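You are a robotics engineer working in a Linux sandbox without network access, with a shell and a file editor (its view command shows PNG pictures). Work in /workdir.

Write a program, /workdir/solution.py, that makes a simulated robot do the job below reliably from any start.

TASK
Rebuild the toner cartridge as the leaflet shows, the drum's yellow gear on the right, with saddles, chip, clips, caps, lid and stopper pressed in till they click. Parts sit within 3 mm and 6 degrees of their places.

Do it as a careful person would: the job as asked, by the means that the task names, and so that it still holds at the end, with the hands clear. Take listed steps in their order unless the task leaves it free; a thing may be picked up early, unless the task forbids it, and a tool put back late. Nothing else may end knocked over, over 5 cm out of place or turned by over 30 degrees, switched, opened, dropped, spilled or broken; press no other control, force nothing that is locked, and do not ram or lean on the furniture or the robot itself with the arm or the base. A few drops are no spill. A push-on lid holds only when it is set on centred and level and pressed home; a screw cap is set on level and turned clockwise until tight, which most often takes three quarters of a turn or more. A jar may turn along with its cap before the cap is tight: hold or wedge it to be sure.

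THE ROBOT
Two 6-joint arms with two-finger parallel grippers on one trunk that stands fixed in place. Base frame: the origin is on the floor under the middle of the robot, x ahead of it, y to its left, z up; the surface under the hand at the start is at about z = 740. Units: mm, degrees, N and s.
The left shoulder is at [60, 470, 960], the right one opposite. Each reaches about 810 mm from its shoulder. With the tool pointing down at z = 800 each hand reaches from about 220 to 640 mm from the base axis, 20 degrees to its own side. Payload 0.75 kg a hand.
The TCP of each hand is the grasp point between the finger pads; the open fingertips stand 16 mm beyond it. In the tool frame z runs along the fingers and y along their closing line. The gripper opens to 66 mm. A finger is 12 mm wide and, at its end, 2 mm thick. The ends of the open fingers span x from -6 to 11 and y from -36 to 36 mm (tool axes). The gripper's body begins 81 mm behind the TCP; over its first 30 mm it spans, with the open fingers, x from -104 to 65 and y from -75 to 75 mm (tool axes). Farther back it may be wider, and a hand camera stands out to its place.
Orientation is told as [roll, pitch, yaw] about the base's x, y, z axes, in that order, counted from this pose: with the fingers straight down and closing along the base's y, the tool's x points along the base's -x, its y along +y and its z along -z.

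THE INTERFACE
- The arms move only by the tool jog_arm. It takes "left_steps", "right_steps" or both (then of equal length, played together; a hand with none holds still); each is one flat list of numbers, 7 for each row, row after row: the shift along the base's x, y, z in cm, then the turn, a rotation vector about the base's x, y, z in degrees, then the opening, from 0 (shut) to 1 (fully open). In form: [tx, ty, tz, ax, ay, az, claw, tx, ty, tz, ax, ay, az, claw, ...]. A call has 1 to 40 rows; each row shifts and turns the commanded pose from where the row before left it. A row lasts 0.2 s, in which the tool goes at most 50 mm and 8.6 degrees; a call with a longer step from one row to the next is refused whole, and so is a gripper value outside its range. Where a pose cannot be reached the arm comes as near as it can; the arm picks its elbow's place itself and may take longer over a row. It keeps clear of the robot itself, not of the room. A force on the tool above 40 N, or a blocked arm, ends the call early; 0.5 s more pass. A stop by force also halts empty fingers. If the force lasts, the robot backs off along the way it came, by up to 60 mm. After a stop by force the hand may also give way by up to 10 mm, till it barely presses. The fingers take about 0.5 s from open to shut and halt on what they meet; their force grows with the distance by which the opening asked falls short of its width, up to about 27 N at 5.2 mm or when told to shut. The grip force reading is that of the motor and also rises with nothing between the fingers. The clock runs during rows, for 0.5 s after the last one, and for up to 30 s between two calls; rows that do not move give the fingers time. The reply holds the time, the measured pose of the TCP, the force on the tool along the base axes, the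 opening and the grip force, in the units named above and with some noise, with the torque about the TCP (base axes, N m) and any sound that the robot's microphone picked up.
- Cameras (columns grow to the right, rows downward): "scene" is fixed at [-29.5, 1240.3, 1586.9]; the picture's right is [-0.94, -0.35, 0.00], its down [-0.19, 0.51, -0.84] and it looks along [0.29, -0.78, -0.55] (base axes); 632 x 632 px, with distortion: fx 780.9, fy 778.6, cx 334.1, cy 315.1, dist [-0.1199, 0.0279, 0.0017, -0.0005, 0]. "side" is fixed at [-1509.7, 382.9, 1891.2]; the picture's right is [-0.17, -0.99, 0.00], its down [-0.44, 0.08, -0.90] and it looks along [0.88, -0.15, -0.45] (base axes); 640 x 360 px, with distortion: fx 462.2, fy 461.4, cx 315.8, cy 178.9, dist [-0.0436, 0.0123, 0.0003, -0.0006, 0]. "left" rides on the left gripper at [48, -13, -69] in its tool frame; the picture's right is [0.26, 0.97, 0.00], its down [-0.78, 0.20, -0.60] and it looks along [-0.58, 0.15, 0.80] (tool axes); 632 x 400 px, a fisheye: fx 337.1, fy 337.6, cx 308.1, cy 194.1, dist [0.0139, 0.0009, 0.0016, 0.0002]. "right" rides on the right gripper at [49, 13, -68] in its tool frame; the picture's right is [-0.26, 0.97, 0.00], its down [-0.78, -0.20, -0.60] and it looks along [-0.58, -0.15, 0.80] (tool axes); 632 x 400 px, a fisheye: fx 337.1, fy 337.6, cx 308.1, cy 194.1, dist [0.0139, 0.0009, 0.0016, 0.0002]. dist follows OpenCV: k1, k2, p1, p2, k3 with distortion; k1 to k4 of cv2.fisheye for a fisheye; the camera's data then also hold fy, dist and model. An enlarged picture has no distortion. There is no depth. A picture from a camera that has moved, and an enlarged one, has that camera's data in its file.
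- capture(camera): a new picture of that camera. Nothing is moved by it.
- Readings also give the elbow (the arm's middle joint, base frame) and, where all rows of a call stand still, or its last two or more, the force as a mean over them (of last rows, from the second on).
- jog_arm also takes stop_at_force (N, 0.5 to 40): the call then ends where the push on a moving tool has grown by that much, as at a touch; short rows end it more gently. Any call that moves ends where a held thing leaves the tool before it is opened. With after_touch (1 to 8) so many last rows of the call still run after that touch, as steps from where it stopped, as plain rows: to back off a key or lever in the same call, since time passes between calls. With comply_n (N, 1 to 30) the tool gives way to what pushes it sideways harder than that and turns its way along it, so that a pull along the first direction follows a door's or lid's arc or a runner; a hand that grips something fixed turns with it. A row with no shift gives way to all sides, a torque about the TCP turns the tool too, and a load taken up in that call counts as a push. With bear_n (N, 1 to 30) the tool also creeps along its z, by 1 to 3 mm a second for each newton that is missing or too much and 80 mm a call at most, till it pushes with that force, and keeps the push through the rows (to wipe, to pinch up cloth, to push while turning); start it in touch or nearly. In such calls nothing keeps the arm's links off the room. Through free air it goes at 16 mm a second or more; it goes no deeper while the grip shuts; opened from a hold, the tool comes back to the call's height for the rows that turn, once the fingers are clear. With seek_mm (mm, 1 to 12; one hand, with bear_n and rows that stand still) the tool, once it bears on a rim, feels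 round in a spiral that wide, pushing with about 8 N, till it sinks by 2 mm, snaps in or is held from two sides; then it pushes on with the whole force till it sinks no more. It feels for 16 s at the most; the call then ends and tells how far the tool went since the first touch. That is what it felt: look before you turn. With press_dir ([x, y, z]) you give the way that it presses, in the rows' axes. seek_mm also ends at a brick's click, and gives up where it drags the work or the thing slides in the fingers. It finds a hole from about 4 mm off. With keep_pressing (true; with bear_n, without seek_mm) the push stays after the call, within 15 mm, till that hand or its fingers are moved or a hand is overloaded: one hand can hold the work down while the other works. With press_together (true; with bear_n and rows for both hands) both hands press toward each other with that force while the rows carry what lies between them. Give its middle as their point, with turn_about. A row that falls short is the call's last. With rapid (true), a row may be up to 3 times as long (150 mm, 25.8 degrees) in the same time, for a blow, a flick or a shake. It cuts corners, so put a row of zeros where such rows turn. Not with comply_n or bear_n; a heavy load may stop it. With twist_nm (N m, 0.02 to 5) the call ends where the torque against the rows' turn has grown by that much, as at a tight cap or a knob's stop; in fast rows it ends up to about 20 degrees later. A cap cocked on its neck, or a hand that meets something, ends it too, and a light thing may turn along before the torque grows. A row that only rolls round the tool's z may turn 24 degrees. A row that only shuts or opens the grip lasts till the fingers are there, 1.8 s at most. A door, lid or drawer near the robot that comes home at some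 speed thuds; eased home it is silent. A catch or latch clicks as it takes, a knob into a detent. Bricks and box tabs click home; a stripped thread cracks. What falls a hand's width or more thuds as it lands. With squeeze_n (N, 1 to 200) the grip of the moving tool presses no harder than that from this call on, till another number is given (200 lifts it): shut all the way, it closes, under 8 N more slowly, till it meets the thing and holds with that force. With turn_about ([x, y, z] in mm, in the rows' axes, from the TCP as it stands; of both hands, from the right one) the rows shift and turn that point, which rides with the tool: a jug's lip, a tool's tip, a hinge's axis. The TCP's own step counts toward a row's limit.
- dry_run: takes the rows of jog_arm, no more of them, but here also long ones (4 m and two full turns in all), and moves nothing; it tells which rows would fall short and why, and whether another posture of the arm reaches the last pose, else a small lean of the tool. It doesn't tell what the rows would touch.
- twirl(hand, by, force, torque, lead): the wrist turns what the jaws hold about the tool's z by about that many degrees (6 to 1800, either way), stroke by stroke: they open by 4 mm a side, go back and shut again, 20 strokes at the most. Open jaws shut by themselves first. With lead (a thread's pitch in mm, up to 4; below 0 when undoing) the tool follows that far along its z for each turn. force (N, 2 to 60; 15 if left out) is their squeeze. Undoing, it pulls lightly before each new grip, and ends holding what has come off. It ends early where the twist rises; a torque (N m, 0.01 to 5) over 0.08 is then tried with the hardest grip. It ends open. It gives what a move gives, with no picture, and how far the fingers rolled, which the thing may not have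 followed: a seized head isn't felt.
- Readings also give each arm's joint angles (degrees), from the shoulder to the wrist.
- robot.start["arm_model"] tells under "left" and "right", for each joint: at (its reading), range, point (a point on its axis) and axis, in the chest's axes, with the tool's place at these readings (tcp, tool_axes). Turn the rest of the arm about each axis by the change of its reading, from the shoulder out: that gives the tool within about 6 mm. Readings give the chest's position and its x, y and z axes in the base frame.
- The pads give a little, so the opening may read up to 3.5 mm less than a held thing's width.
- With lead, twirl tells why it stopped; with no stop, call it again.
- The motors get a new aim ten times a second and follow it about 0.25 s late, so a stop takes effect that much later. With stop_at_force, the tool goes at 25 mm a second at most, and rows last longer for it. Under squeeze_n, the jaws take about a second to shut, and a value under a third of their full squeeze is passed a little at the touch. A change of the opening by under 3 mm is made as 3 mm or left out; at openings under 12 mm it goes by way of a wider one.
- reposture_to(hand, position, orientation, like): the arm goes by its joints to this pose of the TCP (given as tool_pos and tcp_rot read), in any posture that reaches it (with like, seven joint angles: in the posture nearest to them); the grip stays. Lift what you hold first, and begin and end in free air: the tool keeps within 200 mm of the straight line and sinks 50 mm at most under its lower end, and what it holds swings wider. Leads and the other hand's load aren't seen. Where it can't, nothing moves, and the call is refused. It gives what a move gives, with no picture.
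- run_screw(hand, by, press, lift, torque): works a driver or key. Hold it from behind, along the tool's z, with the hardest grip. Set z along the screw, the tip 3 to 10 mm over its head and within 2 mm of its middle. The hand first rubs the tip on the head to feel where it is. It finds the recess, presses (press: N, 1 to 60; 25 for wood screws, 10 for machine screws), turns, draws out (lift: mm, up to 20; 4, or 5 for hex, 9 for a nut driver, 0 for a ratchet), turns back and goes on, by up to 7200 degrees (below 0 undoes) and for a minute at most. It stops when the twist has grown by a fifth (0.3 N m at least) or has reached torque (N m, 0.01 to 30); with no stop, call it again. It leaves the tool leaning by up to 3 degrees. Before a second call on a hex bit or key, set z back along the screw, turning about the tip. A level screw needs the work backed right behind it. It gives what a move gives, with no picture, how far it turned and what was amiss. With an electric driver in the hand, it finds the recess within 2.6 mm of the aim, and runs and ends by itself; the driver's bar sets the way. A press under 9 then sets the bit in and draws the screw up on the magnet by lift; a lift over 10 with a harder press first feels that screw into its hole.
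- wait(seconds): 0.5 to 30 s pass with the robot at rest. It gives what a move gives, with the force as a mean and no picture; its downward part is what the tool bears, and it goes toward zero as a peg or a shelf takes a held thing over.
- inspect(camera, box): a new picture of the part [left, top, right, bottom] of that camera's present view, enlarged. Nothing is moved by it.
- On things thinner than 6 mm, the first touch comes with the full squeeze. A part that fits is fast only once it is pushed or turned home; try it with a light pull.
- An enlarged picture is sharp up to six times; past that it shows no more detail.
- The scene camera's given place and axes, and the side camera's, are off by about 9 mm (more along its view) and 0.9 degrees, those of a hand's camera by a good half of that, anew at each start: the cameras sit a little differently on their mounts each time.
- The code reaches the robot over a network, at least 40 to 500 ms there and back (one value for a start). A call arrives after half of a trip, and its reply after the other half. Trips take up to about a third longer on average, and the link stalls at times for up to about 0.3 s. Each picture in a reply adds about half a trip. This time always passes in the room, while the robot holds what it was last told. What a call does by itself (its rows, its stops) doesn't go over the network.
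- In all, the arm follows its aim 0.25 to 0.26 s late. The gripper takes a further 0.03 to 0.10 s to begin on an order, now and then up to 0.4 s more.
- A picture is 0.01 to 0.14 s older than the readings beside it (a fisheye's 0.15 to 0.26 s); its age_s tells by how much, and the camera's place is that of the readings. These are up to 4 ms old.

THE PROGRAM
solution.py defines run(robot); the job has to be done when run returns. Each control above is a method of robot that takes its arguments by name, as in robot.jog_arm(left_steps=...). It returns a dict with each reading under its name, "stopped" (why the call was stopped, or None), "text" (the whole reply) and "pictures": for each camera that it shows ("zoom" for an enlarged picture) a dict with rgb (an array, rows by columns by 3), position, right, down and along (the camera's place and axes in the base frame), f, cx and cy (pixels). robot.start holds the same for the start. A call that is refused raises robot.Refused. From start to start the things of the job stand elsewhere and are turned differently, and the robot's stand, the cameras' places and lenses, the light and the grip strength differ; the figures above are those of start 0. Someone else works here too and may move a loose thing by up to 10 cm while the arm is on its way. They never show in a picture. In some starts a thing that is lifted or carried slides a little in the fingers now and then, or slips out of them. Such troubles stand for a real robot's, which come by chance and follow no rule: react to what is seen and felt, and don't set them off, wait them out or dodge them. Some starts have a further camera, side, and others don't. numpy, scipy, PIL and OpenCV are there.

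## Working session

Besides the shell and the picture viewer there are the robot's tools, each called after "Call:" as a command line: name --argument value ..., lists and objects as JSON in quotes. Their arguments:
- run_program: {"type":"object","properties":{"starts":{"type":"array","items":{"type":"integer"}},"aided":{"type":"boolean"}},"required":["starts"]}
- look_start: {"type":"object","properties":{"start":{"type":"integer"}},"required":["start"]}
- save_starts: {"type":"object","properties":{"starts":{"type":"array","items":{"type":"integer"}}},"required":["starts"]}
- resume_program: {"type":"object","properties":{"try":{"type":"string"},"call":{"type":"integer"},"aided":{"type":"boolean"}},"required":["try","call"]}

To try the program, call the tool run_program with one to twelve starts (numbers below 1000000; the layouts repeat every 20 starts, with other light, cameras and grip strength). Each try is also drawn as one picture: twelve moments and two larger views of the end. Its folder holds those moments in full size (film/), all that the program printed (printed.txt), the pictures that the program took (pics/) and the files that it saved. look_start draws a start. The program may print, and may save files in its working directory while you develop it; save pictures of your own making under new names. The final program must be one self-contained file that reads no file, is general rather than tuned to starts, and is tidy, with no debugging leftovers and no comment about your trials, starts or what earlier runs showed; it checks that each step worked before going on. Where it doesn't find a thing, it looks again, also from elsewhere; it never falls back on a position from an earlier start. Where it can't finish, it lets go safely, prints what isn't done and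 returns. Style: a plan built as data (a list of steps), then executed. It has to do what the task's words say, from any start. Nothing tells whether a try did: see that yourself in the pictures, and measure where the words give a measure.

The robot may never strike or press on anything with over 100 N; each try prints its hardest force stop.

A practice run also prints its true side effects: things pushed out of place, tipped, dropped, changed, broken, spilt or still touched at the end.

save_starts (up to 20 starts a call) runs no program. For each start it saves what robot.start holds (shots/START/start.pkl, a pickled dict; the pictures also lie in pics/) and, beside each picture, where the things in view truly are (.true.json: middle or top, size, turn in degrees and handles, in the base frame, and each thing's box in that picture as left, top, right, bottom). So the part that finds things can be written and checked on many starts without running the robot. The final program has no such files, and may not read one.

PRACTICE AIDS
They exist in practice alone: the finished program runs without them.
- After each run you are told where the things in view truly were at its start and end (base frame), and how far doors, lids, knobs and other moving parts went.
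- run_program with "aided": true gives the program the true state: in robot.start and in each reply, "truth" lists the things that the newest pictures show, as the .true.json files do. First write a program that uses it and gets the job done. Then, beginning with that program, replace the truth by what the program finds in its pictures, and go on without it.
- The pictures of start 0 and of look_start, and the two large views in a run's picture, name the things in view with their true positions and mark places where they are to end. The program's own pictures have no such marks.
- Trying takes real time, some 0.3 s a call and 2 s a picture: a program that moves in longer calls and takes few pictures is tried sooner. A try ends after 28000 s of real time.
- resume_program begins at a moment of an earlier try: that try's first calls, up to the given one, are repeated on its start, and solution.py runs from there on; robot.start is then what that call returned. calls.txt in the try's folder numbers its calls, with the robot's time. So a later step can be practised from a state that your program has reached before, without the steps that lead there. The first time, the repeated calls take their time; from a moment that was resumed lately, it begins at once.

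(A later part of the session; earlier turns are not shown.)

```bash
cd /workdir; cat dev/src/10*.py dev/src/20*.py dev/src/30*.py
```

```text
from collections import namedtuple
from functools import cache, cached_property
from itertools import product

import cv2
import numpy as np
from scipy.optimize import least_squares
from scipy.spatial.transform import Rotation

TABLE = 740.0
X, Y, Z = np.eye(3)


class Trouble(Exception):
    """A step did not work out; it may be tried again."""


# ---------------------------------------------------------------- poses (4 x 4, mm and degrees)

def unit(v):
    return v / np.maximum(np.linalg.norm(v, axis=-1, keepdims=True), 1e-12)


def shift(*v):
    T = np.eye(4)
    T[:3, 3] = np.ravel(v)
    return T


def turn(vector):
    T = np.eye(4)
    T[:3, :3] = cv2.Rodrigues(np.radians(np.asarray(vector, float)))[0]
    return T


def inv(T):
    return np.linalg.inv(T)


def apply(T, points):
    return np.asarray(points, float) @ T[:3, :3].T + T[:3, 3]


def nudge(T, step):
    """T shifted by step[:3] and turned about its own origin by step[3:], along the outer axes."""
    moved = turn(step[3:]) @ T
    moved[:3, 3] = T[:3, 3] + step[:3]
    return moved


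def step_between(A, B):
    """The step that nudges A onto B."""
    return np.r_[B[:3, 3] - A[:3, 3], Rotation.from_matrix(B[:3, :3] @ A[:3, :3].T).as_rotvec(degrees=True)]


def heading(v):
    return np.degrees(np.arctan2(v[1], v[0]))

# ---------------------------------------------------------------- solids made of convex pieces

# A piece spans two rings of corners. Of a round one only the outline shows; a shiny one shows no true edges.
Piece = namedtuple('Piece', 'a b paint round shiny', defaults=(None, False, False))


def prism(axis, low, high, outline, paint=None):
    outline = np.array(outline, float)
    return Piece(np.insert(outline, axis, low, 1), np.insert(outline, axis, high, 1), paint)


def rectangle(x0, x1, y0, y1, z):
    return np.array([(x0, y0, z), (x1, y0, z), (x1, y1, z), (x0, y1, z)], float)


def box(x0, x1, y0, y1, z0, z1, paint=None):
    return Piece(rectangle(x0, x1, y0, y1, z0), rectangle(x0, x1, y0, y1, z1), paint)


def rod(axis, low, high, radius, paint=None, at=(0, 0), taper=0.0, shiny=False):
    count = 12 if radius < 5 else 24
    angles = np.arange(count) * 2 * np.pi / count
    ring = np.c_[np.cos(angles), np.sin(angles)]
    return Piece(np.insert(at + ring * radius, axis, low, 1), np.insert(at + ring * (radius - taper), axis, high, 1),
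                 paint, True, shiny)


def mirrored(pieces, axis=0):
    flip = 1 - 2 * np.eye(3)[axis]
    return pieces + [p._replace(a=p.a * flip, b=p.b * flip) for p in pieces]


def spaced(length, pitch):
    count = max(1, round(length / pitch))
    return (np.arange(count) + 0.5) / count


def faces_of(piece):
    """The corner lists of a piece's sides, then of its two ends."""
    a, b = piece.a, piece.b
    return [np.array([a[i - 1], a[i], b[i], b[i - 1]]) for i in range(len(a))] + [a, b]


class Solid:
    """A union of pieces, with sample points on its edges (rim) and on its faces (skin)."""

    def __init__(self, pieces, pitch):
        self.pieces = pieces
        self.corners = np.concatenate([np.r_[p.a, p.b] for p in pieces])
        self.low, self.high = self.corners.min(0), self.corners.max(0)
        self.middle, self.radius = (self.low + self.high) / 2, np.linalg.norm(self.high - self.low) / 2
        planes = [[self.plane(face, p) for face in faces_of(p)] for p in pieces]
        self.first = np.cumsum([0] + [len(group) for group in planes[:-1]])
        self.planes = np.concatenate(planes).astype('f4')
        self.sample_edges(planes, pitch)
        self.sample_faces(planes, 2.5 * pitch)
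        self.probes = np.r_[self.corners, self.rim[::2], self.skin]

    @staticmethod
    def plane(face, piece):
        normal = unit(np.cross(face, np.roll(face, -1, 0)).sum(0))
        normal *= np.sign((face.mean(0) - np.r_[piece.a, piece.b].mean(0)) @ normal)
        return np.r_[normal, normal @ face.mean(0)]

    def sample_edges(self, planes, pitch):
        rows = []
        for p, group in zip(self.pieces, planes):
            n = len(p.a)
            for i in range(n):
                for u, v, other, soft in ((p.a[i - 1], p.a[i], n, False), (p.b[i - 1], p.b[i], n + 1, False),
                                          (p.a[i], p.b[i], (i + 1) % n, p.round)):
                    length = np.linalg.norm(v - u)
                    if length > 0.3 and not p.shiny:
                        same = np.r_[(v - u) / length, group[i][:3], group[other][:3], soft]
                        rows += [np.r_[u + (v - u) * s, same] for s in spaced(length, pitch * np.clip(length / 40, 1, 2))]
        rows = np.array(rows)
        at, along, one, two, soft = *np.split(rows[:, :12], 4, 1), rows[:, 12] > 0
        filled = sum((self.depth(at + 0.08 * (np.cos(t) * one + np.sin(t) * np.cross(along, one))) < 0).astype(int)
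                     for t in (np.arange(24) + 0.5) * np.pi / 12)
        keep = np.where(soft, self.depth(at + 0.1 * unit(one + two)) > 0, (filled != 12) & (filled < 23))
        self.rim, self.along, self.sides, self.soft = at[keep], along[keep], (one[keep], two[keep]), soft[keep]

    def sample_faces(self, planes, pitch):
        rows, paints = [], []
        for p, group in zip(self.pieces, planes):
            for face, plane in zip(faces_of(p), group):
                if len(face) == 4:
                    u, v = face[1] - face[0], face[2] - face[3]
                    points = [(face[0] + u * s) * (1 - t) + (face[3] + v * s) * t
                              for s in spaced(np.linalg.norm(u), pitch)
                              for t in spaced(np.linalg.norm(face[3] - face[0]), pitch)]
                else:
                    centre = face.mean(0)
                    points = [centre + (corner - centre) * s for corner in face[::2]
                              for s in spaced(np.linalg.norm(corner - centre), pitch)]
                rows += [np.r_[point, plane[:3]] for point in points]
                paints += [p.paint] * len(points)
        rows = np.array(rows)
        keep = self.depth(rows[:, :3] + 0.05 * rows[:, 3:]) > 0
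        self.skin, self.normals, self.paints = rows[keep, :3], rows[keep, 3:], np.array(paints)[keep]

    def depth(self, points):
        """Roughly how far outside the points are; negative inside."""
        return np.maximum.reduceat(points.astype('f4') @ self.planes[:, :3].T - self.planes[:, 3], self.first, 1).min(1)

    def hides(self, eye, points, grow=-0.04):
        room = (self.planes[:, 3] + grow - self.planes[:, :3] @ eye).astype('f4')
        rate = (points - eye).astype('f4') @ self.planes[:, :3].T
        ahead = rate > -1e-6
        cross = room / np.where(np.abs(rate) < 1e-6, 1e-6, rate)
        enter = np.maximum.reduceat(np.where(ahead, 0, cross), self.first, 1)
        leave = np.minimum.reduceat(np.where(ahead, cross, 1), self.first, 1)
        return (enter < np.minimum(leave, 1)).any(1)

    def outline(self, eye, most):
        """Points of the edges that show from the eye, and the edges' directions there."""
        one, two = (((eye - self.rim) * side).sum(1) > 0 for side in self.sides)
        shown = thinned(np.flatnonzero(np.where(self.soft, one != two, one | two)), 2 * most)
        shown = shown[~self.hides(eye, self.rim[shown])]
        return self.rim[shown], self.along[shown]


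def thinned(items, most):
    return items[np.linspace(0, len(items) - 1, min(len(items), most)).astype(int)]


# A solid at a pose, and how many millimetres others must keep away from it.
Body = namedtuple('Body', 'solid pose margin', defaults=(0.0,))


def touches(movers, obstacles, margin=0.0):
    for mover in movers:
        centre = apply(mover.pose, mover.solid.middle)
        for solid, pose, own_margin in obstacles:
            near, back = margin + mover.margin + own_margin, inv(pose)
            spot = apply(back, centre)
            if np.linalg.norm(spot - np.clip(spot, solid.low, solid.high)) < mover.solid.radius + near:
                points = apply(back @ mover.pose, mover.solid.probes)
                points = points[((points > solid.low - near) & (points < solid.high + near)).all(1)]
                if len(points) and solid.depth(points).min() < near:
                    return True
    return False
# ---------------------------------------------------------------- the things of the job
# Each is drawn as it sits in the cartridge: x to the right, y from the front to the back, z up.

def shell_pieces():
    def tower(x0, x1, y0, y1, front, back, knee, top):
        return prism(0, x0, x1, [(y0, 4), (y1, 4), (y1, knee), (y1 - back, top), (y0 + front, top), (y0, knee)])

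    def pocket(x, y, half_x, half_y, wall, top):
        def section(middle, half, k):
            return [(middle + k * (half + out), z) for out, z in ((0, 4), (wall, 4), (wall, top), (1, top), (0, top - 1.6))]
        return ([prism(1, y - half_y - wall, y + half_y + wall, section(x, half_x, k)) for k in (-1, 1)]
                + [prism(0, x - half_x, x + half_x, section(y, half_y, k)) for k in (-1, 1)])

    end = [box(122, 132, -58.1, -37, 4, 21.8), tower(122, 132, -37, -21.3, 0, 2, 37, 40),
           box(122, 132, -21.3, -12.5, 4, 28), tower(122, 132, -12.5, 0.75, 2, 2, 37, 40),
           box(122, 132, 0.75, 7.55, 4, 24), tower(122, 132, 7.55, 16.7, 2, 0, 37, 40),
           box(122, 132, 16.7, 20.1, 4, 30), box(129, 132, 20.1, 58.3, 4, 32),
           tower(117.4, 129, 22.1, 35.85, 0, 2.5, 20, 24), box(117.4, 129, 35.85, 42.6, 4, 13),
           tower(117.4, 129, 42.6, 55.25, 2.5, 0, 20, 24), box(105.85, 118.2, -54.7, -42.3, 4, 29.8),
           rod(2, 29.8, 41, 2.1, at=(112, -48.5), shiny=True), *pocket(108, -27.95, 6.25, 7.25, 2.6, 9)]
    end += [rod(2, 40, 47, 2.3, at=(127.5, y), taper=0.9) for y in (-28.9, 12.2)]
    end += [box(x - 0.5, x + 0.5, -58.1, 20.1, 4, 5) for x in (16.1, 48.3, 80.5)]
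    rest = [box(-132, 132, -60.8, 58.3, 0.4, 4), box(-132, 132, -60.8, -58.1, 4, 21.8), box(-129, 129, 20.1, 22.1, 4, 32),
            box(-129, 129, 55.25, 58.3, 4, 32), box(-85.9, -53.8, -77.1, -60.8, 0.4, 4),
            *pocket(-69.85, -69.05, 10.3, 4.3, 3, 12)]
    return [p._replace(paint='black') for p in mirrored(end) + rest]


def saddle_pieces(paint):
    prong = prism(0, -6, 6, [(3.4, 9.5), (7, 9.5), (7, 15), (4.85, 15), (3.4, 12.9)], paint)
    return [box(-6, 6, -7, 7, 0, 9.5, paint), *mirrored([prong], 1)]


SHAPES = {
    'shell': shell_pieces(),
    'rack': [box(-85, 85, -104, 104, 0, 4, 'wood'), *mirrored([box(63, 77, -100, 100, 4, 20)._replace(shiny=True)])],
    'white saddle': saddle_pieces('white'),
    'blue saddle': saddle_pieces('blue'),
    'chip': [box(-10, 10, -3.9, 3.9, 0, 22, 'green'), *mirrored([box(1.5, 7.6, -4.05, -3.9, 11, 19.1, 'yellow')])],
    'charge roller': [rod(0, -100.7, 100.7, 6, 'black'), rod(0, -114, 114, 3, shiny=True)],
    'developer roller': [rod(0, -113, 113, 7, 'brown'), *mirrored([rod(0, 113, 121.2, 6.7, 'white')]),
                         rod(0, -131, 131, 3, shiny=True)],
    'drum': [rod(0, -113, 113, 12, 'teal'), rod(0, 113, 121.2, 11.6, 'yellow'), rod(0, -121.2, -113, 12, 'black'),
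             rod(0, -131, 131, 4, shiny=True)],
    'auger': [rod(0, -112.5, 112.5, 4.6, 'white'), *mirrored([rod(0, 112.5, 115.5, 6.3, 'white')]),
              rod(0, -127, 127, 2.9, 'white')],
    'lid': [box(-128.6, 128.6, -16.2, 16.2, 0, 5, 'black'), box(-132, 132, -19, 19, 5, 9, 'black'),
            box(-32, 32, -7, 7, 9, 21, 'blue'), box(-102, -58, -8, 8, 9, 9.1, 'white'),
            rod(2, 9, 9.1, 12.5, at=(85, 0)), rod(2, 9.1, 9.2, 7.3, at=(85, 0))],
    'wiper': [box(-120, 120, -9, 9, 0, 2, 'grey'), box(-94.7, 94.7, -9, -7.4, 2, 12), box(-104, 104, 9, 17.8, 0, 1.9, 'amber'),
              *mirrored([rod(2, 2, 2.1, 3.2, at=(112, 0))])],
    'stopper': [rod(2, 0, 6, 7, 'red'), rod(2, 6, 8.5, 11, 'red'), rod(2, 8.5, 20, 8, 'red'), rod(2, 20, 21, 8, 'red', taper=1)],
    'cap': [box(-6, 6, -26, 26, 0, 7.8, 'grey'), box(-5.9, 5.9, -25.9, 25.9, 7.8, 11.8, 'grey'),
            rod(2, 11.8, 18.5, 2.4, 'grey'), rod(2, 18.5, 20, 2.4, 'grey', taper=0.9),
            *mirrored([rod(2, -0.1, 0, 2.9, at=(0, 20.6))], 1)],
    'clip': [rod(2, 0, 9, 6.55, 'yellow'), rod(2, 9, 12, 6.45, 'yellow'), rod(2, 12, 13, 6.45, 'yellow', taper=1)],
    'cover': [box(-134, 134, -24, 24, 7, 9.5, 'orange'), *mirrored([box(-116, 116, 22, 24, 0, 7, 'orange')], 1),
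              *mirrored([rod(2, 9.5, 9.6, 3.2, at=(127.5, 0))])],
}
RACK = 16.0


def upright(up):
    """The turn that brings a direction to the vertical."""
    up = unit(np.array(up, float))
    axis = np.cross(up, Z) if abs(up[2]) < 1 else X
    return turn(unit(axis) * np.degrees(np.arccos(up[2])))


def about(axis, step, through=(0, 0, 0)):
    return np.array([shift(through) @ turn(axis * a) @ shift(-np.array(through)) for a in np.arange(0, 360, step)])


class Kind:
    """What is known of a kind of thing.

    ups: the directions that may point up where it lies, the likeliest first
    same: the turns that leave it as it was
    grips: where the fingers may meet it: (middle, closing direction, width)
    """

    def __init__(self, name, ups, same, grips, rolls=False):
        self.name, self.same, self.grips, self.rolls = name, same, grips, rolls
        self.long = max(np.ptp(np.r_[p.a, p.b], axis=0).max() for p in SHAPES[name]) > 100
        self.solid = Solid(SHAPES[name], 1.5 if self.long else 0.6)
        self.rests = [self.lying(upright(up)) for up in ups]
        self.rests += [shift(Z * RACK) @ self.rests[0]] if rolls else []

    def turnings(self, rest, step):
        """The rest turned about the vertical in such steps, without those that look alike."""
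        alike = np.sum(self.same[:, :3, :3] @ rest[2, :3] @ rest[2, :3] > 0.999)
        return about(Z, step)[:max(1, round(360 / step / alike))] @ rest

    def lying(self, R):
        """The pose, so turned, on the table with its middle over the origin."""
        middle = apply(R, self.solid.middle)
        return shift(-middle[0], -middle[1], TABLE - round(apply(R, self.solid.corners)[:, 2].min() * 2 - 0.4) / 2) @ R


def along(reach, y, z, width):
    return [((x, y, z), Y, width) for x in (0, -reach / 3, reach / 3, -2 * reach / 3, 2 * reach / 3, -reach, reach)]


def roller(name, width, ends_alike=True):
    same = np.concatenate([about(X, 10) @ end for end in (TWICE if ends_alike else ONCE)])
    return Kind(name, [Z], same, along(51, 0, 0, width), rolls=True)


ONCE, TWICE, ROUND = about(Z, 360), about(Z, 180), about(Z, 15)
KINDS = {kind.name: kind for kind in [
    Kind('shell', [Z], ONCE, along(60, -59.4, 15, 2.7) + along(60, 56.8, 25, 3) + [((x, -6, 33), X, 10) for x in (-127, 127)]),
    Kind('rack', [Z], TWICE, []),
    *[Kind(name, [X, Z, Y, -Z], TWICE, [((2, 0, 9.5), Y, 14), ((0, 0, 8), Y, 14), ((0, 0, 6), X, 12)])
      for name in ('white saddle', 'blue saddle')],
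    Kind('chip', [-Y, Z, Y, X, -X, -Z], ONCE, [((0, -1, 16), X, 20), ((0, 0, 11), X, 20), ((0, 0, 13), Y, 8)]),
    roller('charge roller', 12), roller('developer roller', 14), roller('drum', 24, False), roller('auger', 10),
    Kind('lid', [Z], ONCE, along(21, 0, 17.5, 14) + along(90, 0, 7.5, 38)),
    Kind('wiper', [Z], ONCE, along(75, -8.2, 9.5, 1.6)),
    Kind('stopper', [Z, (1, 0, -0.25), -Z], ROUND, [((0, 0, 16), Y, 16)]),
    Kind('cap', [X, Z, Y, (0.8, 0, -0.6)], TWICE, [((0, 0, 7), Y, 52), ((0, 0, 7), X, 12)]),
    Kind('clip', [Z, X, -Z], ROUND, [((0, 0, 7), Y, 13)]),
    Kind('cover', [Z], TWICE, along(96, 0, 8, 48)),
]}


class Part:
    """A thing of the job: where it belongs in the shell's frame, and where it was last seen.

    entry: how high above its seat it first meets what guides it there
    drop: how high above its seat it is let go, since the fingers have no room lower down
    """

    def __init__(self, kind, seat=(0, 0, 0), entry=0.0, clicks=False, drop=0.0):
        self.kind, self.seat, self.entry, self.clicks, self.drop = KINDS[kind], shift(seat), entry, clicks, drop
        self.name, self.solid = kind, self.kind.solid
        self.pose = None
        self.fitted = False

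    @property
    def middle(self):
        return apply(self.pose, self.solid.middle)

    @property
    def body(self):
        return Body(self.solid, self.pose)
```

```bash
cd /workdir; cat dev/src/40*.py dev/src/50*.py
```

```text
# ---------------------------------------------------------------- the arms

UPPER_ARM, FOREARM, HAND = np.hypot(300, 60), 300.0, 199.75
CRANK = np.degrees(np.arctan2(60, 300))
LOWEST = np.array([-120, -95, 30, -150, 15, -165])
HIGHEST = np.array([120, 66, 170, 150, 118, 165])
SAG = np.array([0, -1.5, -0.3, 0, -0.15, 0])
STICTION = np.array([0.22, 0.66, 0.26, 0.08, 0.05, 0.2])
FULL_GAP = 66.0

FINGER = Solid([Piece(rectangle(-1.8, 7.8, 0, 1.6, 16),
                      np.array([(-16.5, 3.5, -28), (23, 3.5, -28), (17.5, 19, -28), (-11.5, 19, -28)])),
                Piece(rectangle(-16.5, 23, 3.5, 19, -28), rectangle(-24, 24, 4, 22, -45)),
                box(-18, 24, 2, 20, -68, -45)], 1.5)
PALM = Solid([box(-18, 24, -74, 74, -98, -68), box(42, 65, -25, 25, -95, -70), box(-28, 28, -28, 28, -200, -98),
              prism(1, -22, 22, [(-98.5, -95.7), (-60.5, -113.5), (-20, -110), (-20, -134), (-70, -134), (-108, -116.5)])], 4)
UPPER_LINK = Solid([box(-45, 45, -45, 45, 60, UPPER_ARM + 35)], 10)
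FORE_LINK = Solid([box(-30, FOREARM + 30, -35, 35, -30, 30)], 10)


class FingerEdges:
    """The edges of both fingers that show in the hand's own camera."""
    CORNERS = np.array([(15.7, 16.1, -20.2), (7.9, 1.58, 16.2), (7.8, 0.18, 15.95), (-1.65, -0.08, 15.2), (-13.5, 3.1, -19.8)])
    middle, radius = np.array([3, 0, 8.0]), 10.0

    def __init__(self, gap):
        rows = np.array([np.r_[a + (b - a) * s + Y * gap / 2, unit(b - a)] for a, b in zip(self.CORNERS, self.CORNERS[1:])
                         for s in spaced(np.linalg.norm(b - a), 0.5)])
        self.rows = np.r_[rows, rows * [1, -1, 1, 1, -1, 1]]

    def outline(self, eye, most):
        return np.split(thinned(self.rows, most), 2, 1)


def fingers(tool, gap, margin=0.0):
    return [Body(FINGER, tool @ np.diag([1, k, 1, 1]) @ shift(Y * gap / 2), margin) for k in (1, -1)]


class Arm:
    """One arm. Joint angles are true ones (readings plus offset) unless they are named otherwise."""

    def __init__(self, robot, hand):
        self.robot, self.hand = robot, hand
        self.side = 1.0 if hand == 'right' else -1.0
        self.shoulder = np.array([60, -470 * self.side, 960.0])
        self.mount = self.seen_mount = shift(47.8, 12.67 * self.side, -69.45) @ turn(Z * (90 + 14.9 * self.side)) @ turn(X * -36.67)
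        self.offset = np.zeros(6)
        self.opening = FULL_GAP
        self.lens = robot.start['pictures'][hand]
        self.twin = self.held = self.grasp = None
        self.note(robot.start)

    def note(self, reply):
        tool = np.eye(4)
        tool[:3, :3] = Rotation.from_euler('xyz', reply[self.hand + '_tcp_rot'], degrees=True).as_matrix() * [-1, 1, -1]
        tool[:3, 3] = reply[self.hand + '_tool_pos']
        self.reading = self.solve(tool)
        self.gap = reply[self.hand + '_finger_gap']
        self.reply = reply

    @property
    def angles(self):
        return self.reading + self.offset

    @property
    def tool(self):
        return self.forward(self.angles)

    def frames(self, q):
        """The poses of the upper arm at the shoulder, the forearm at the elbow, the wrist and the tool."""
        upper = shift(self.shoulder) @ turn(Z * self.side * q[0]) @ turn(Y * (q[1] + CRANK))
        fore = upper @ shift(0, 0, UPPER_ARM) @ turn(Y * (q[2] - CRANK - 90))
        wrist = fore @ shift(FOREARM, 0, 0) @ turn(X * self.side * q[3]) @ turn(Y * q[4]) @ turn(X * self.side * q[5])
        return upper, fore, wrist, wrist @ shift(HAND, 0, 0) @ turn(Y * 90)

    def forward(self, q):
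        return self.frames(q)[3]

    def bodies(self, q, gap):
        upper, fore, _, tool = self.frames(q)
        return fingers(tool, gap) + [Body(PALM, tool, 4), Body(FORE_LINK, fore, 10), Body(UPPER_LINK, upper, 10)]

    def solve(self, T):
        """Joint angles for one tool pose or a stack of them; the elbow is straight where it is too far."""
        x, z = T[..., :3, 0], T[..., :3, 2]
        w = T[..., :3, 3] - HAND * z - self.shoulder
        d = np.minimum(np.linalg.norm(w, axis=-1), UPPER_ARM + FOREARM - 1e-6)
        swing = np.arctan2(w[..., 1], w[..., 0])
        inner = np.arccos(np.clip((UPPER_ARM ** 2 + d * d - FOREARM ** 2) / (2 * UPPER_ARM * d), -1, 1))
        lift = np.arctan2(np.hypot(w[..., 0], w[..., 1]), w[..., 2]) - inner
        bend = np.arccos(np.clip((d * d - UPPER_ARM ** 2 - FOREARM ** 2) / (2 * UPPER_ARM * FOREARM), -1, 1))
        fore = np.stack([np.sin(lift + bend) * np.cos(swing), np.sin(lift + bend) * np.sin(swing),
                         np.cos(lift + bend)], -1)
        across = np.stack([-np.sin(swing), np.cos(swing), 0 * swing], -1)
        roll = np.arctan2((z * across).sum(-1), -(z * np.cross(fore, across)).sum(-1))
        pitch = np.arccos(np.clip((z * fore).sum(-1), -1, 1))
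        spin = np.arctan2((fore * np.cross(z, x)).sum(-1), -(fore * x).sum(-1))
        q = np.degrees(np.stack([swing, lift, bend, roll, pitch, spin], -1))
        return q * [self.side, 1, 1, self.side, 1, self.side] + [0, -CRANK, CRANK, 0, 0, 0]

    def strain(self, T):
        """How awkward tool poses are for this arm; infinite where they cannot be reached."""
        q = self.solve(T)
        room = np.minimum(q - LOWEST, HIGHEST - q)
        cost = (np.maximum(1 - room / [20, 10, 30, 40, 20, 20], 0) ** 2).sum(-1) + (q[..., 3] / 120) ** 2
        return np.where(room.min(-1) >= 0, cost, np.inf)

    def line(self, start, goal, pace=12.0):
        """Joint angles along a straight line that starts and ends gently; pace in mm a row."""
        step = step_between(start, goal)
        length = max(np.linalg.norm(step[:3]), np.linalg.norm(step[3:]) * 5)
        return [self.solve(nudge(start, step * s)) for s in eased(length / pace)]

    def sweep(self, start, goal, pace=30.0):
        """Joint angles that change evenly, starting and ending gently."""
        d = np.abs(goal - start)
        length = max(10 * np.hypot(d[0], d[1] + d[2] / 2) + 4 * (d[3] + d[4]), 5 * np.hypot(d[1:5].sum(), d[0] + d[5]))
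        return [start + (goal - start) * s for s in eased(length / pace)]

    def follow(self, path, **options):
        """Play joint angles as rows. Each joint is led by as much as it sticks, and let go of at the end."""
        at, way, aims = self.angles, np.zeros(6), [self.angles]
        for q in path:
            moving = np.abs(q - at) > 0.03
            at, way = np.where(moving, q, at), np.where(moving, np.sign(q - at), way)
            aims.append(at + way * STICTION)
        poses = [self.forward(q - self.offset + SAG) for q in aims + [aims[-1]] * 3 + [at]]
        rows = []
        for a, b in zip(poses, poses[1:]):
            step = step_between(a, b)
            count = int(max(np.linalg.norm(step[:3]) / 48, np.linalg.norm(step[3:]) / 8.3)) + 1
            rows += [step / count] * count
        return self.play(rows, **options)

    def play(self, rows, **options):
        """Send rows (mm and degrees); returns why they were cut short, if they were."""
        claw = float(np.clip(self.opening / FULL_GAP, 0, 1))
        for k in range(0, len(rows), 40):
            flat = [float(v) for row in rows[k:k + 40] for v in (*row[:3] / 10, *row[3:], claw)]
            self.note(self.robot.jog_arm(**{self.hand + '_steps': flat}, **options))
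            self.twin.note(self.reply)
            if self.reply['stopped']:
                return self.reply['stopped']


def eased(rows):
    count = int(rows * 1.5) + 2
    return (1 - np.cos(np.pi * np.arange(1, count + 1) / count)) / 2

# ---------------------------------------------------------------- seeing

# Brightness, red over green and green over blue, as logarithms and against the bare table.
PAINTS = {
    'table': (0, 0, 0), 'shade': (-0.3, 0.01, 0.03), 'floor': (-0.4, -0.01, -0.06), 'wood': (-0.17, 0.1, 0.14),
    'black': (-0.9, -0.05, -0.15), 'white': (0.3, -0.07, -0.12), 'grey': (0, -0.07, -0.16), 'blue': (-0.28, -0.35, -0.55),
    'green': (-0.45, -0.5, 0.2), 'teal': (-0.46, -0.93, 0.02), 'yellow': (0, 0, 0.58), 'amber': (-0.03, 0.13, 0.38),
    'orange': (-0.24, 0.35, 0.55), 'red': (-0.38, 0.77, -0.02), 'brown': (-0.65, 0.13, 0.03),
}


def pixels(lens, local):
    """Where points given in a camera's frame show in its picture."""
    scale = 1 / np.maximum(local[:, 2], 1e-3)
    if lens.get('model') == 'fisheye':
        radius = np.hypot(local[:, 0], local[:, 1]) + 1e-9
        angle = np.arctan2(radius, local[:, 2])
        scale = angle * np.polyval(np.r_[lens['dist'][::-1], 1], angle ** 2) / radius
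    return local[:, :2] * scale[:, None] * [lens['f'], lens.get('fy', lens['f'])] + [lens['cx'], lens['cy']]


class View:
    """A camera at a pose, and the bodies that stand in its view."""

    def __init__(self, lens, camera, screens):
        self.lens, self.camera, self.screens = lens, camera, screens
        self.size = np.array(lens['rgb'].shape[1::-1])

    @property
    def eye(self):
        return self.camera[:3, 3]

    def project(self, points):
        return pixels(self.lens, apply(inv(self.camera), np.atleast_2d(points)))

    def scale(self, point):
        """Pixels to a millimetre at that point."""
        return np.linalg.norm(np.diff(self.project([point, point + self.camera[:3, 0]]), axis=0))

    def sees(self, points, subject=None):
        uv = self.project(points)
        seen = ((uv > 3) & (uv < self.size - 4)).all(1)
        for solid, pose, margin in self.screens:
            if solid is not subject and seen.any() and in_line(self.eye, points[seen], apply(pose, solid.middle), solid.radius + margin):
                back = inv(pose)
                seen[seen] = ~solid.hides(apply(back, self.eye), apply(back, points[seen]), margin)
        return seen


class Shot(View):
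    """A view and its picture."""

    @cached_property
    def image(self):
        return cv2.GaussianBlur(np.sqrt(self.lens['rgb'].astype('f4') / 255 + 0.01), (0, 0), 0.8)

    def edges(self, solid, pose, most):
        """The solid's edge points and directions that this picture should show, in the solid's frame."""
        points, along = solid.outline(apply(inv(pose), self.eye), most)
        seen = self.sees(apply(pose, points), solid)
        return points[seen], along[seen]

    def place(self, points, along, pose):
        """Pixels and normals in the picture of such edge points."""
        uv = self.project(apply(pose, points))
        return uv, unit(self.project(apply(pose, points + 0.05 * along)) - uv) @ [[0, 1], [-1, 0]]

    def offsets(self, uv, normals, reach):
        """How far along each normal the nearest clear edge lies, and how clear it is."""
        steps = np.arange(-reach - 1, reach + 2)
        profile = 0
        for aside in (-2, 0, 2):
            xy = ((uv + aside * normals @ [[0, 1], [-1, 0]])[:, None] + steps[:, None] * normals[:, None]).astype('f4')
            profile = profile + cv2.remap(self.image, xy, None, cv2.INTER_LINEAR, borderMode=cv2.BORDER_REPLICATE) / 3
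        slope = np.linalg.norm(profile[:, 2:] - profile[:, :-2], axis=2)
        before, here, after = slope[:, :-2], slope[:, 1:-1], slope[:, 2:]
        score = (here >= before) * (here > after) * (here > 0.012) * np.sqrt(here) * np.exp(-1.4 * (steps[2:-2] / reach) ** 2)
        best = np.arange(len(uv)), score.argmax(1)
        a, b, c = before[best], here[best], after[best]
        fine = np.clip(0.5 * (a - c) / np.minimum(a - 2 * b + c, -1e-9), -0.5, 0.5)
        return steps[2:-2][best[1]] + fine, (score[best] > 0) * b / (b + 0.036)

    def edge_maps(self, step):
        """Blurred maps, shrunk by step, of the edges that face each of eight directions."""
        small = cv2.GaussianBlur(cv2.resize(self.image, None, fx=1 / step, fy=1 / step, interpolation=cv2.INTER_AREA), (0, 0), 0.6)
        gx, gy = cv2.Sobel(small, -1, 1, 0) / 4, cv2.Sobel(small, -1, 0, 1) / 4
        maps = []
        for angle in np.arange(8) * np.pi / 8:
            c, s = np.float32(np.cos(angle)), np.float32(np.sin(angle))
            g = np.maximum(np.linalg.norm(c * gx + s * gy, axis=2) - 1.5 * np.linalg.norm(c * gy - s * gx, axis=2), 0)
            maps.append(cv2.GaussianBlur(cv2.dilate(g / (g + 0.06), np.ones((3, 3))), (0, 0), 1.0))
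        return np.array(maps)

    @cached_property
    def paints(self):
        """For each paint, how likely it is at each pixel."""
        r, g, b = np.moveaxis(np.log(self.image) * 2, 2, 0)
        tone = np.dstack([(r + g + b) / 3, r - g, g - b])
        sample = tone[::4, ::4].reshape(-1, 3)
        beige = sample[(np.abs(sample - (-0.45, 0.1, 0.22)) < (0.6, 0.13, 0.18)).all(1)]
        tone -= np.median(beige, 0) if len(beige) > 200 else (-0.4, 0.1, 0.2)
        tone[..., 0] = np.maximum(tone[..., 0], PAINTS['black'][0])
        odds = {name: (1 + (((tone - value) / (0.28, 0.07, 0.08)) ** 2).sum(2, dtype='f4')) ** -4 for name, value in PAINTS.items()}
        total = sum(odds.values())
        return {name: value / total for name, value in odds.items()}

    def colour_match(self, solid, pose):
        """How well the picture has the solid's paints where they should be."""
        eye = apply(inv(pose), self.eye)
        shown = np.flatnonzero((unit(eye - solid.skin) * solid.normals).sum(1) > 0.4)
        shares = []
        for paint in set(solid.paints[shown]) - {None}:
            points = solid.skin[thinned(shown[solid.paints[shown] == paint], 150)]
            points = apply(pose, points[~solid.hides(eye, points)])
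            u, v = self.project(points[self.sees(points, solid)]).round().astype(int).T
            shares += [self.paints[paint][v, u].mean()] if len(u) > 3 else []
        return np.mean(shares) if shares else 0.0


def in_line(eye, points, centre, radius):
    rays = points - eye
    share = np.clip(rays @ (centre - eye) / (rays * rays).sum(1), 0, 1)
    return np.linalg.norm(eye + rays * share[:, None] - centre, axis=1).min() < radius


def moved_about(pose, pivot, step):
    return nudge(shift(pivot), step) @ shift(-pivot) @ pose


def fit(solid, pose, shots, slack, reach, expected=None, axes=np.eye(3)):
    """Draw the solid's edges onto those in the shots, from up to reach mm off. It may differ from the expected
    pose by about slack (mm and degrees along the axes). Returns the pose and the share of its edges found."""
    expected = pose if expected is None else expected
    weigh = np.kron(np.eye(2), axes.T) / np.asarray(slack, float)[:, None]
    found, count = 0.0, 0
    for stage, share in enumerate((1, 0.8, 0.6, 0.4, 0.25, 0.15, 0.1, 0.1)):
        if stage in (0, 4):
            edges = [shot.edges(solid, pose, 900) for shot in shots]
        pivot = apply(pose, solid.middle)
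        terms = []
        for shot, (points, along) in zip(shots, edges):
            if len(points) >= 20:
                world = apply(pose, points)
                uv, normals = shot.place(points, along, pose)
                scale = shot.scale(world.mean(0))
                noise = 0.5 + 0.1 * scale
                span = int(np.clip(reach * share * scale, 2 * noise + 2, 30))
                off, clear = shot.offsets(uv, normals, span)
                pull = np.stack([((shot.project(world + 0.01 * e) - uv) * normals).sum(1) * 100 for e in np.eye(3)], 1)
                terms.append(np.c_[pull, np.radians(np.cross(world - pivot, pull)), off, clear,
                                   np.tile([span / 4, noise, 8 / np.sqrt(len(off))], (len(off), 1))])
        if not terms:
            return pose, 0.0
        terms = np.concatenate(terms)
        J, (off, clear, width, noise, weight) = terms[:, :6], terms[:, 6:].T
        back = weigh @ step_between(pose @ shift(solid.middle), expected @ shift(solid.middle))
        step = np.zeros(6)
        for _ in range(5):
            w = clear * weight / noise ** 2 / (1 + ((off - J @ step) / width) ** 2) / 4
            step = np.linalg.solve((J.T * w) @ J + weigh.T @ weigh, (J.T * w) @ off + weigh.T @ back)
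        pose = moved_about(pose, pivot, step)
        found = np.average((np.abs(off - J @ step) < noise + 0.2) * np.minimum(2 * clear, 1), weights=weight)
    return pose, found


def slide(solid, guesses, shot, reach, normal=Z):
    """Shift each guessed pose by up to reach mm in a plane to where its edges match best; the best come first."""
    centre = apply(guesses[0], solid.middle)
    scale = shot.scale(centre)
    step = max(2, round(scale * (2.0 if solid.radius > 50 else 0.8)))
    span = int(np.ceil(reach * scale / step))
    maps = shot.edge_maps(step)
    windows = np.lib.stride_tricks.sliding_window_view(
        np.pad(maps, ((0, 0), (span, span), (span, span)), constant_values=0.15), (2 * span + 1,) * 2, (1, 2))
    results = []
    for pose in guesses:
        points, along = shot.edges(solid, pose, 150 + int(solid.radius))
        if len(points) >= 20:
            uv, normals = shot.place(points, along, pose)
            facing = np.round(np.arctan2(normals[:, 1], normals[:, 0]) / (np.pi / 8)).astype(int) % 8
            u, v = np.minimum(uv // step, np.array(maps.shape[:0:-1]) - 1).astype(int).T
            match = windows[facing, v, u].mean(0)
            wanted = (np.array(np.unravel_index(match.argmax(), match.shape))[::-1] - span) * step
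            centre = apply(pose, points.mean(0))
            pull = (shot.project(centre + np.eye(3)) - shot.project(centre)).T
            results.append((match.max(), shift(np.linalg.solve(np.r_[pull, [normal]], np.r_[wanted, 0])) @ pose))
    return [pose for _, pose in sorted(results, key=lambda result: -result[0])]


CELL, CORNER, CELLS = 2.5, np.array([150, -600.0]), (256, 480)


def table_cells(height):
    return np.c_[np.indices(CELLS).reshape(2, -1).T * CELL + CORNER, np.full(np.prod(CELLS), height)]


def chart(shots, height, paints, known=()):
    """The table from above, at a height: how likely each paint is in each cell, the known bodies left out."""
    cells = table_cells(height)
    sums, weights = np.zeros((len(paints), *CELLS), 'f4'), np.full(CELLS, 1e-6, 'f4')
    for shot in shots:
        free = np.ones(shot.size[::-1], 'f4')
        for solid, pose, _ in known:
            uv = shot.project(apply(pose, solid.probes))
            u, v = uv[((uv >= 0) & (uv < shot.size)).all(1)].astype(int).T
            free[v, u] = 0
        free = cv2.erode(free, np.ones((7, 7)))
        coarse = cells.reshape(*CELLS, 3)[2::4, 2::4]
        seen = shot.sees(coarse.reshape(-1, 3)).reshape(coarse.shape[:2]).astype('u1')
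        nearness = (300 / np.linalg.norm(coarse - shot.eye, axis=2)) ** 6
        weight = (cv2.erode(seen, np.ones((3, 3))) * nearness).repeat(4, 0).repeat(4, 1)
        uv = shot.project(cells).reshape(*CELLS, 2).astype('f4')
        sums += np.array([cv2.remap(shot.paints[name] * free, uv, None, cv2.INTER_LINEAR) for name in paints]) * weight
        weights += weight
    return dict(zip(paints, sums / (weights + 0.01)))


def sightings(kind, rest, shots, count, known=(), allowed=True):
    """The poses at which the shots look most like a thing of this kind in this rest, with their scores."""
    solid = kind.solid
    eye = apply(inv(rest), Z * 1e4)
    top = np.flatnonzero(((solid.normals @ rest[2, :3]) > 0.6) & solid.paints.astype(bool))
    top = top[~solid.hides(eye, solid.skin[top])]
    points, paints = apply(rest, solid.skin[top]), solid.paints[top]
    names, areas = np.unique(paints, return_counts=True)
    samples = [(name, p[:2], share / min(area, 40)) for name, area, share in zip(names, areas, areas ** 0.3 / (areas ** 0.3).sum())
               for p in points[paints == name][np.random.default_rng(0).permutation(area)[:40]]]
    half = np.abs(apply(rest, solid.corners)[:, :2]).max(0) + 9
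    samples += [(names[areas.argmax()], half * (s, k)[::order], -1 / 40)
                for s in np.linspace(-1, 1, 10) for k in (-1, 1) for order in (1, -1)]
    pad = int(np.linalg.norm(half) / CELL) + 2
    maps = {name: np.pad(m, pad) for name, m in chart(shots, points[:, 2].mean() - 2, names, known).items()}
    best, yaws = np.full(CELLS, -1.0, 'f4'), np.zeros(CELLS)
    for yaw in np.arange(0, 360, np.clip(400 / solid.radius, 3, 45)):
        score, R = np.zeros(CELLS, 'f4'), turn(Z * yaw)[:2, :2]
        for name, point, weight in samples:
            i, j = (R @ point / CELL).round().astype(int) + pad
            score += np.float32(weight) * maps[name][i:i + CELLS[0], j:j + CELLS[1]]
        yaws[score > best] = yaw
        best = np.maximum(best, score)
    found, best = [], np.where(allowed, best, -1)
    for _ in range(count):
        i, j = np.unravel_index(best.argmax(), CELLS)
        found.append((best[i, j], shift(*(CORNER + CELL * np.array([i, j])), 0) @ turn(Z * yaws[i, j]) @ rest))
        cv2.circle(best, (int(j), int(i)), int(min(half.max(), 40) / CELL), -1, -1)
    return found
```

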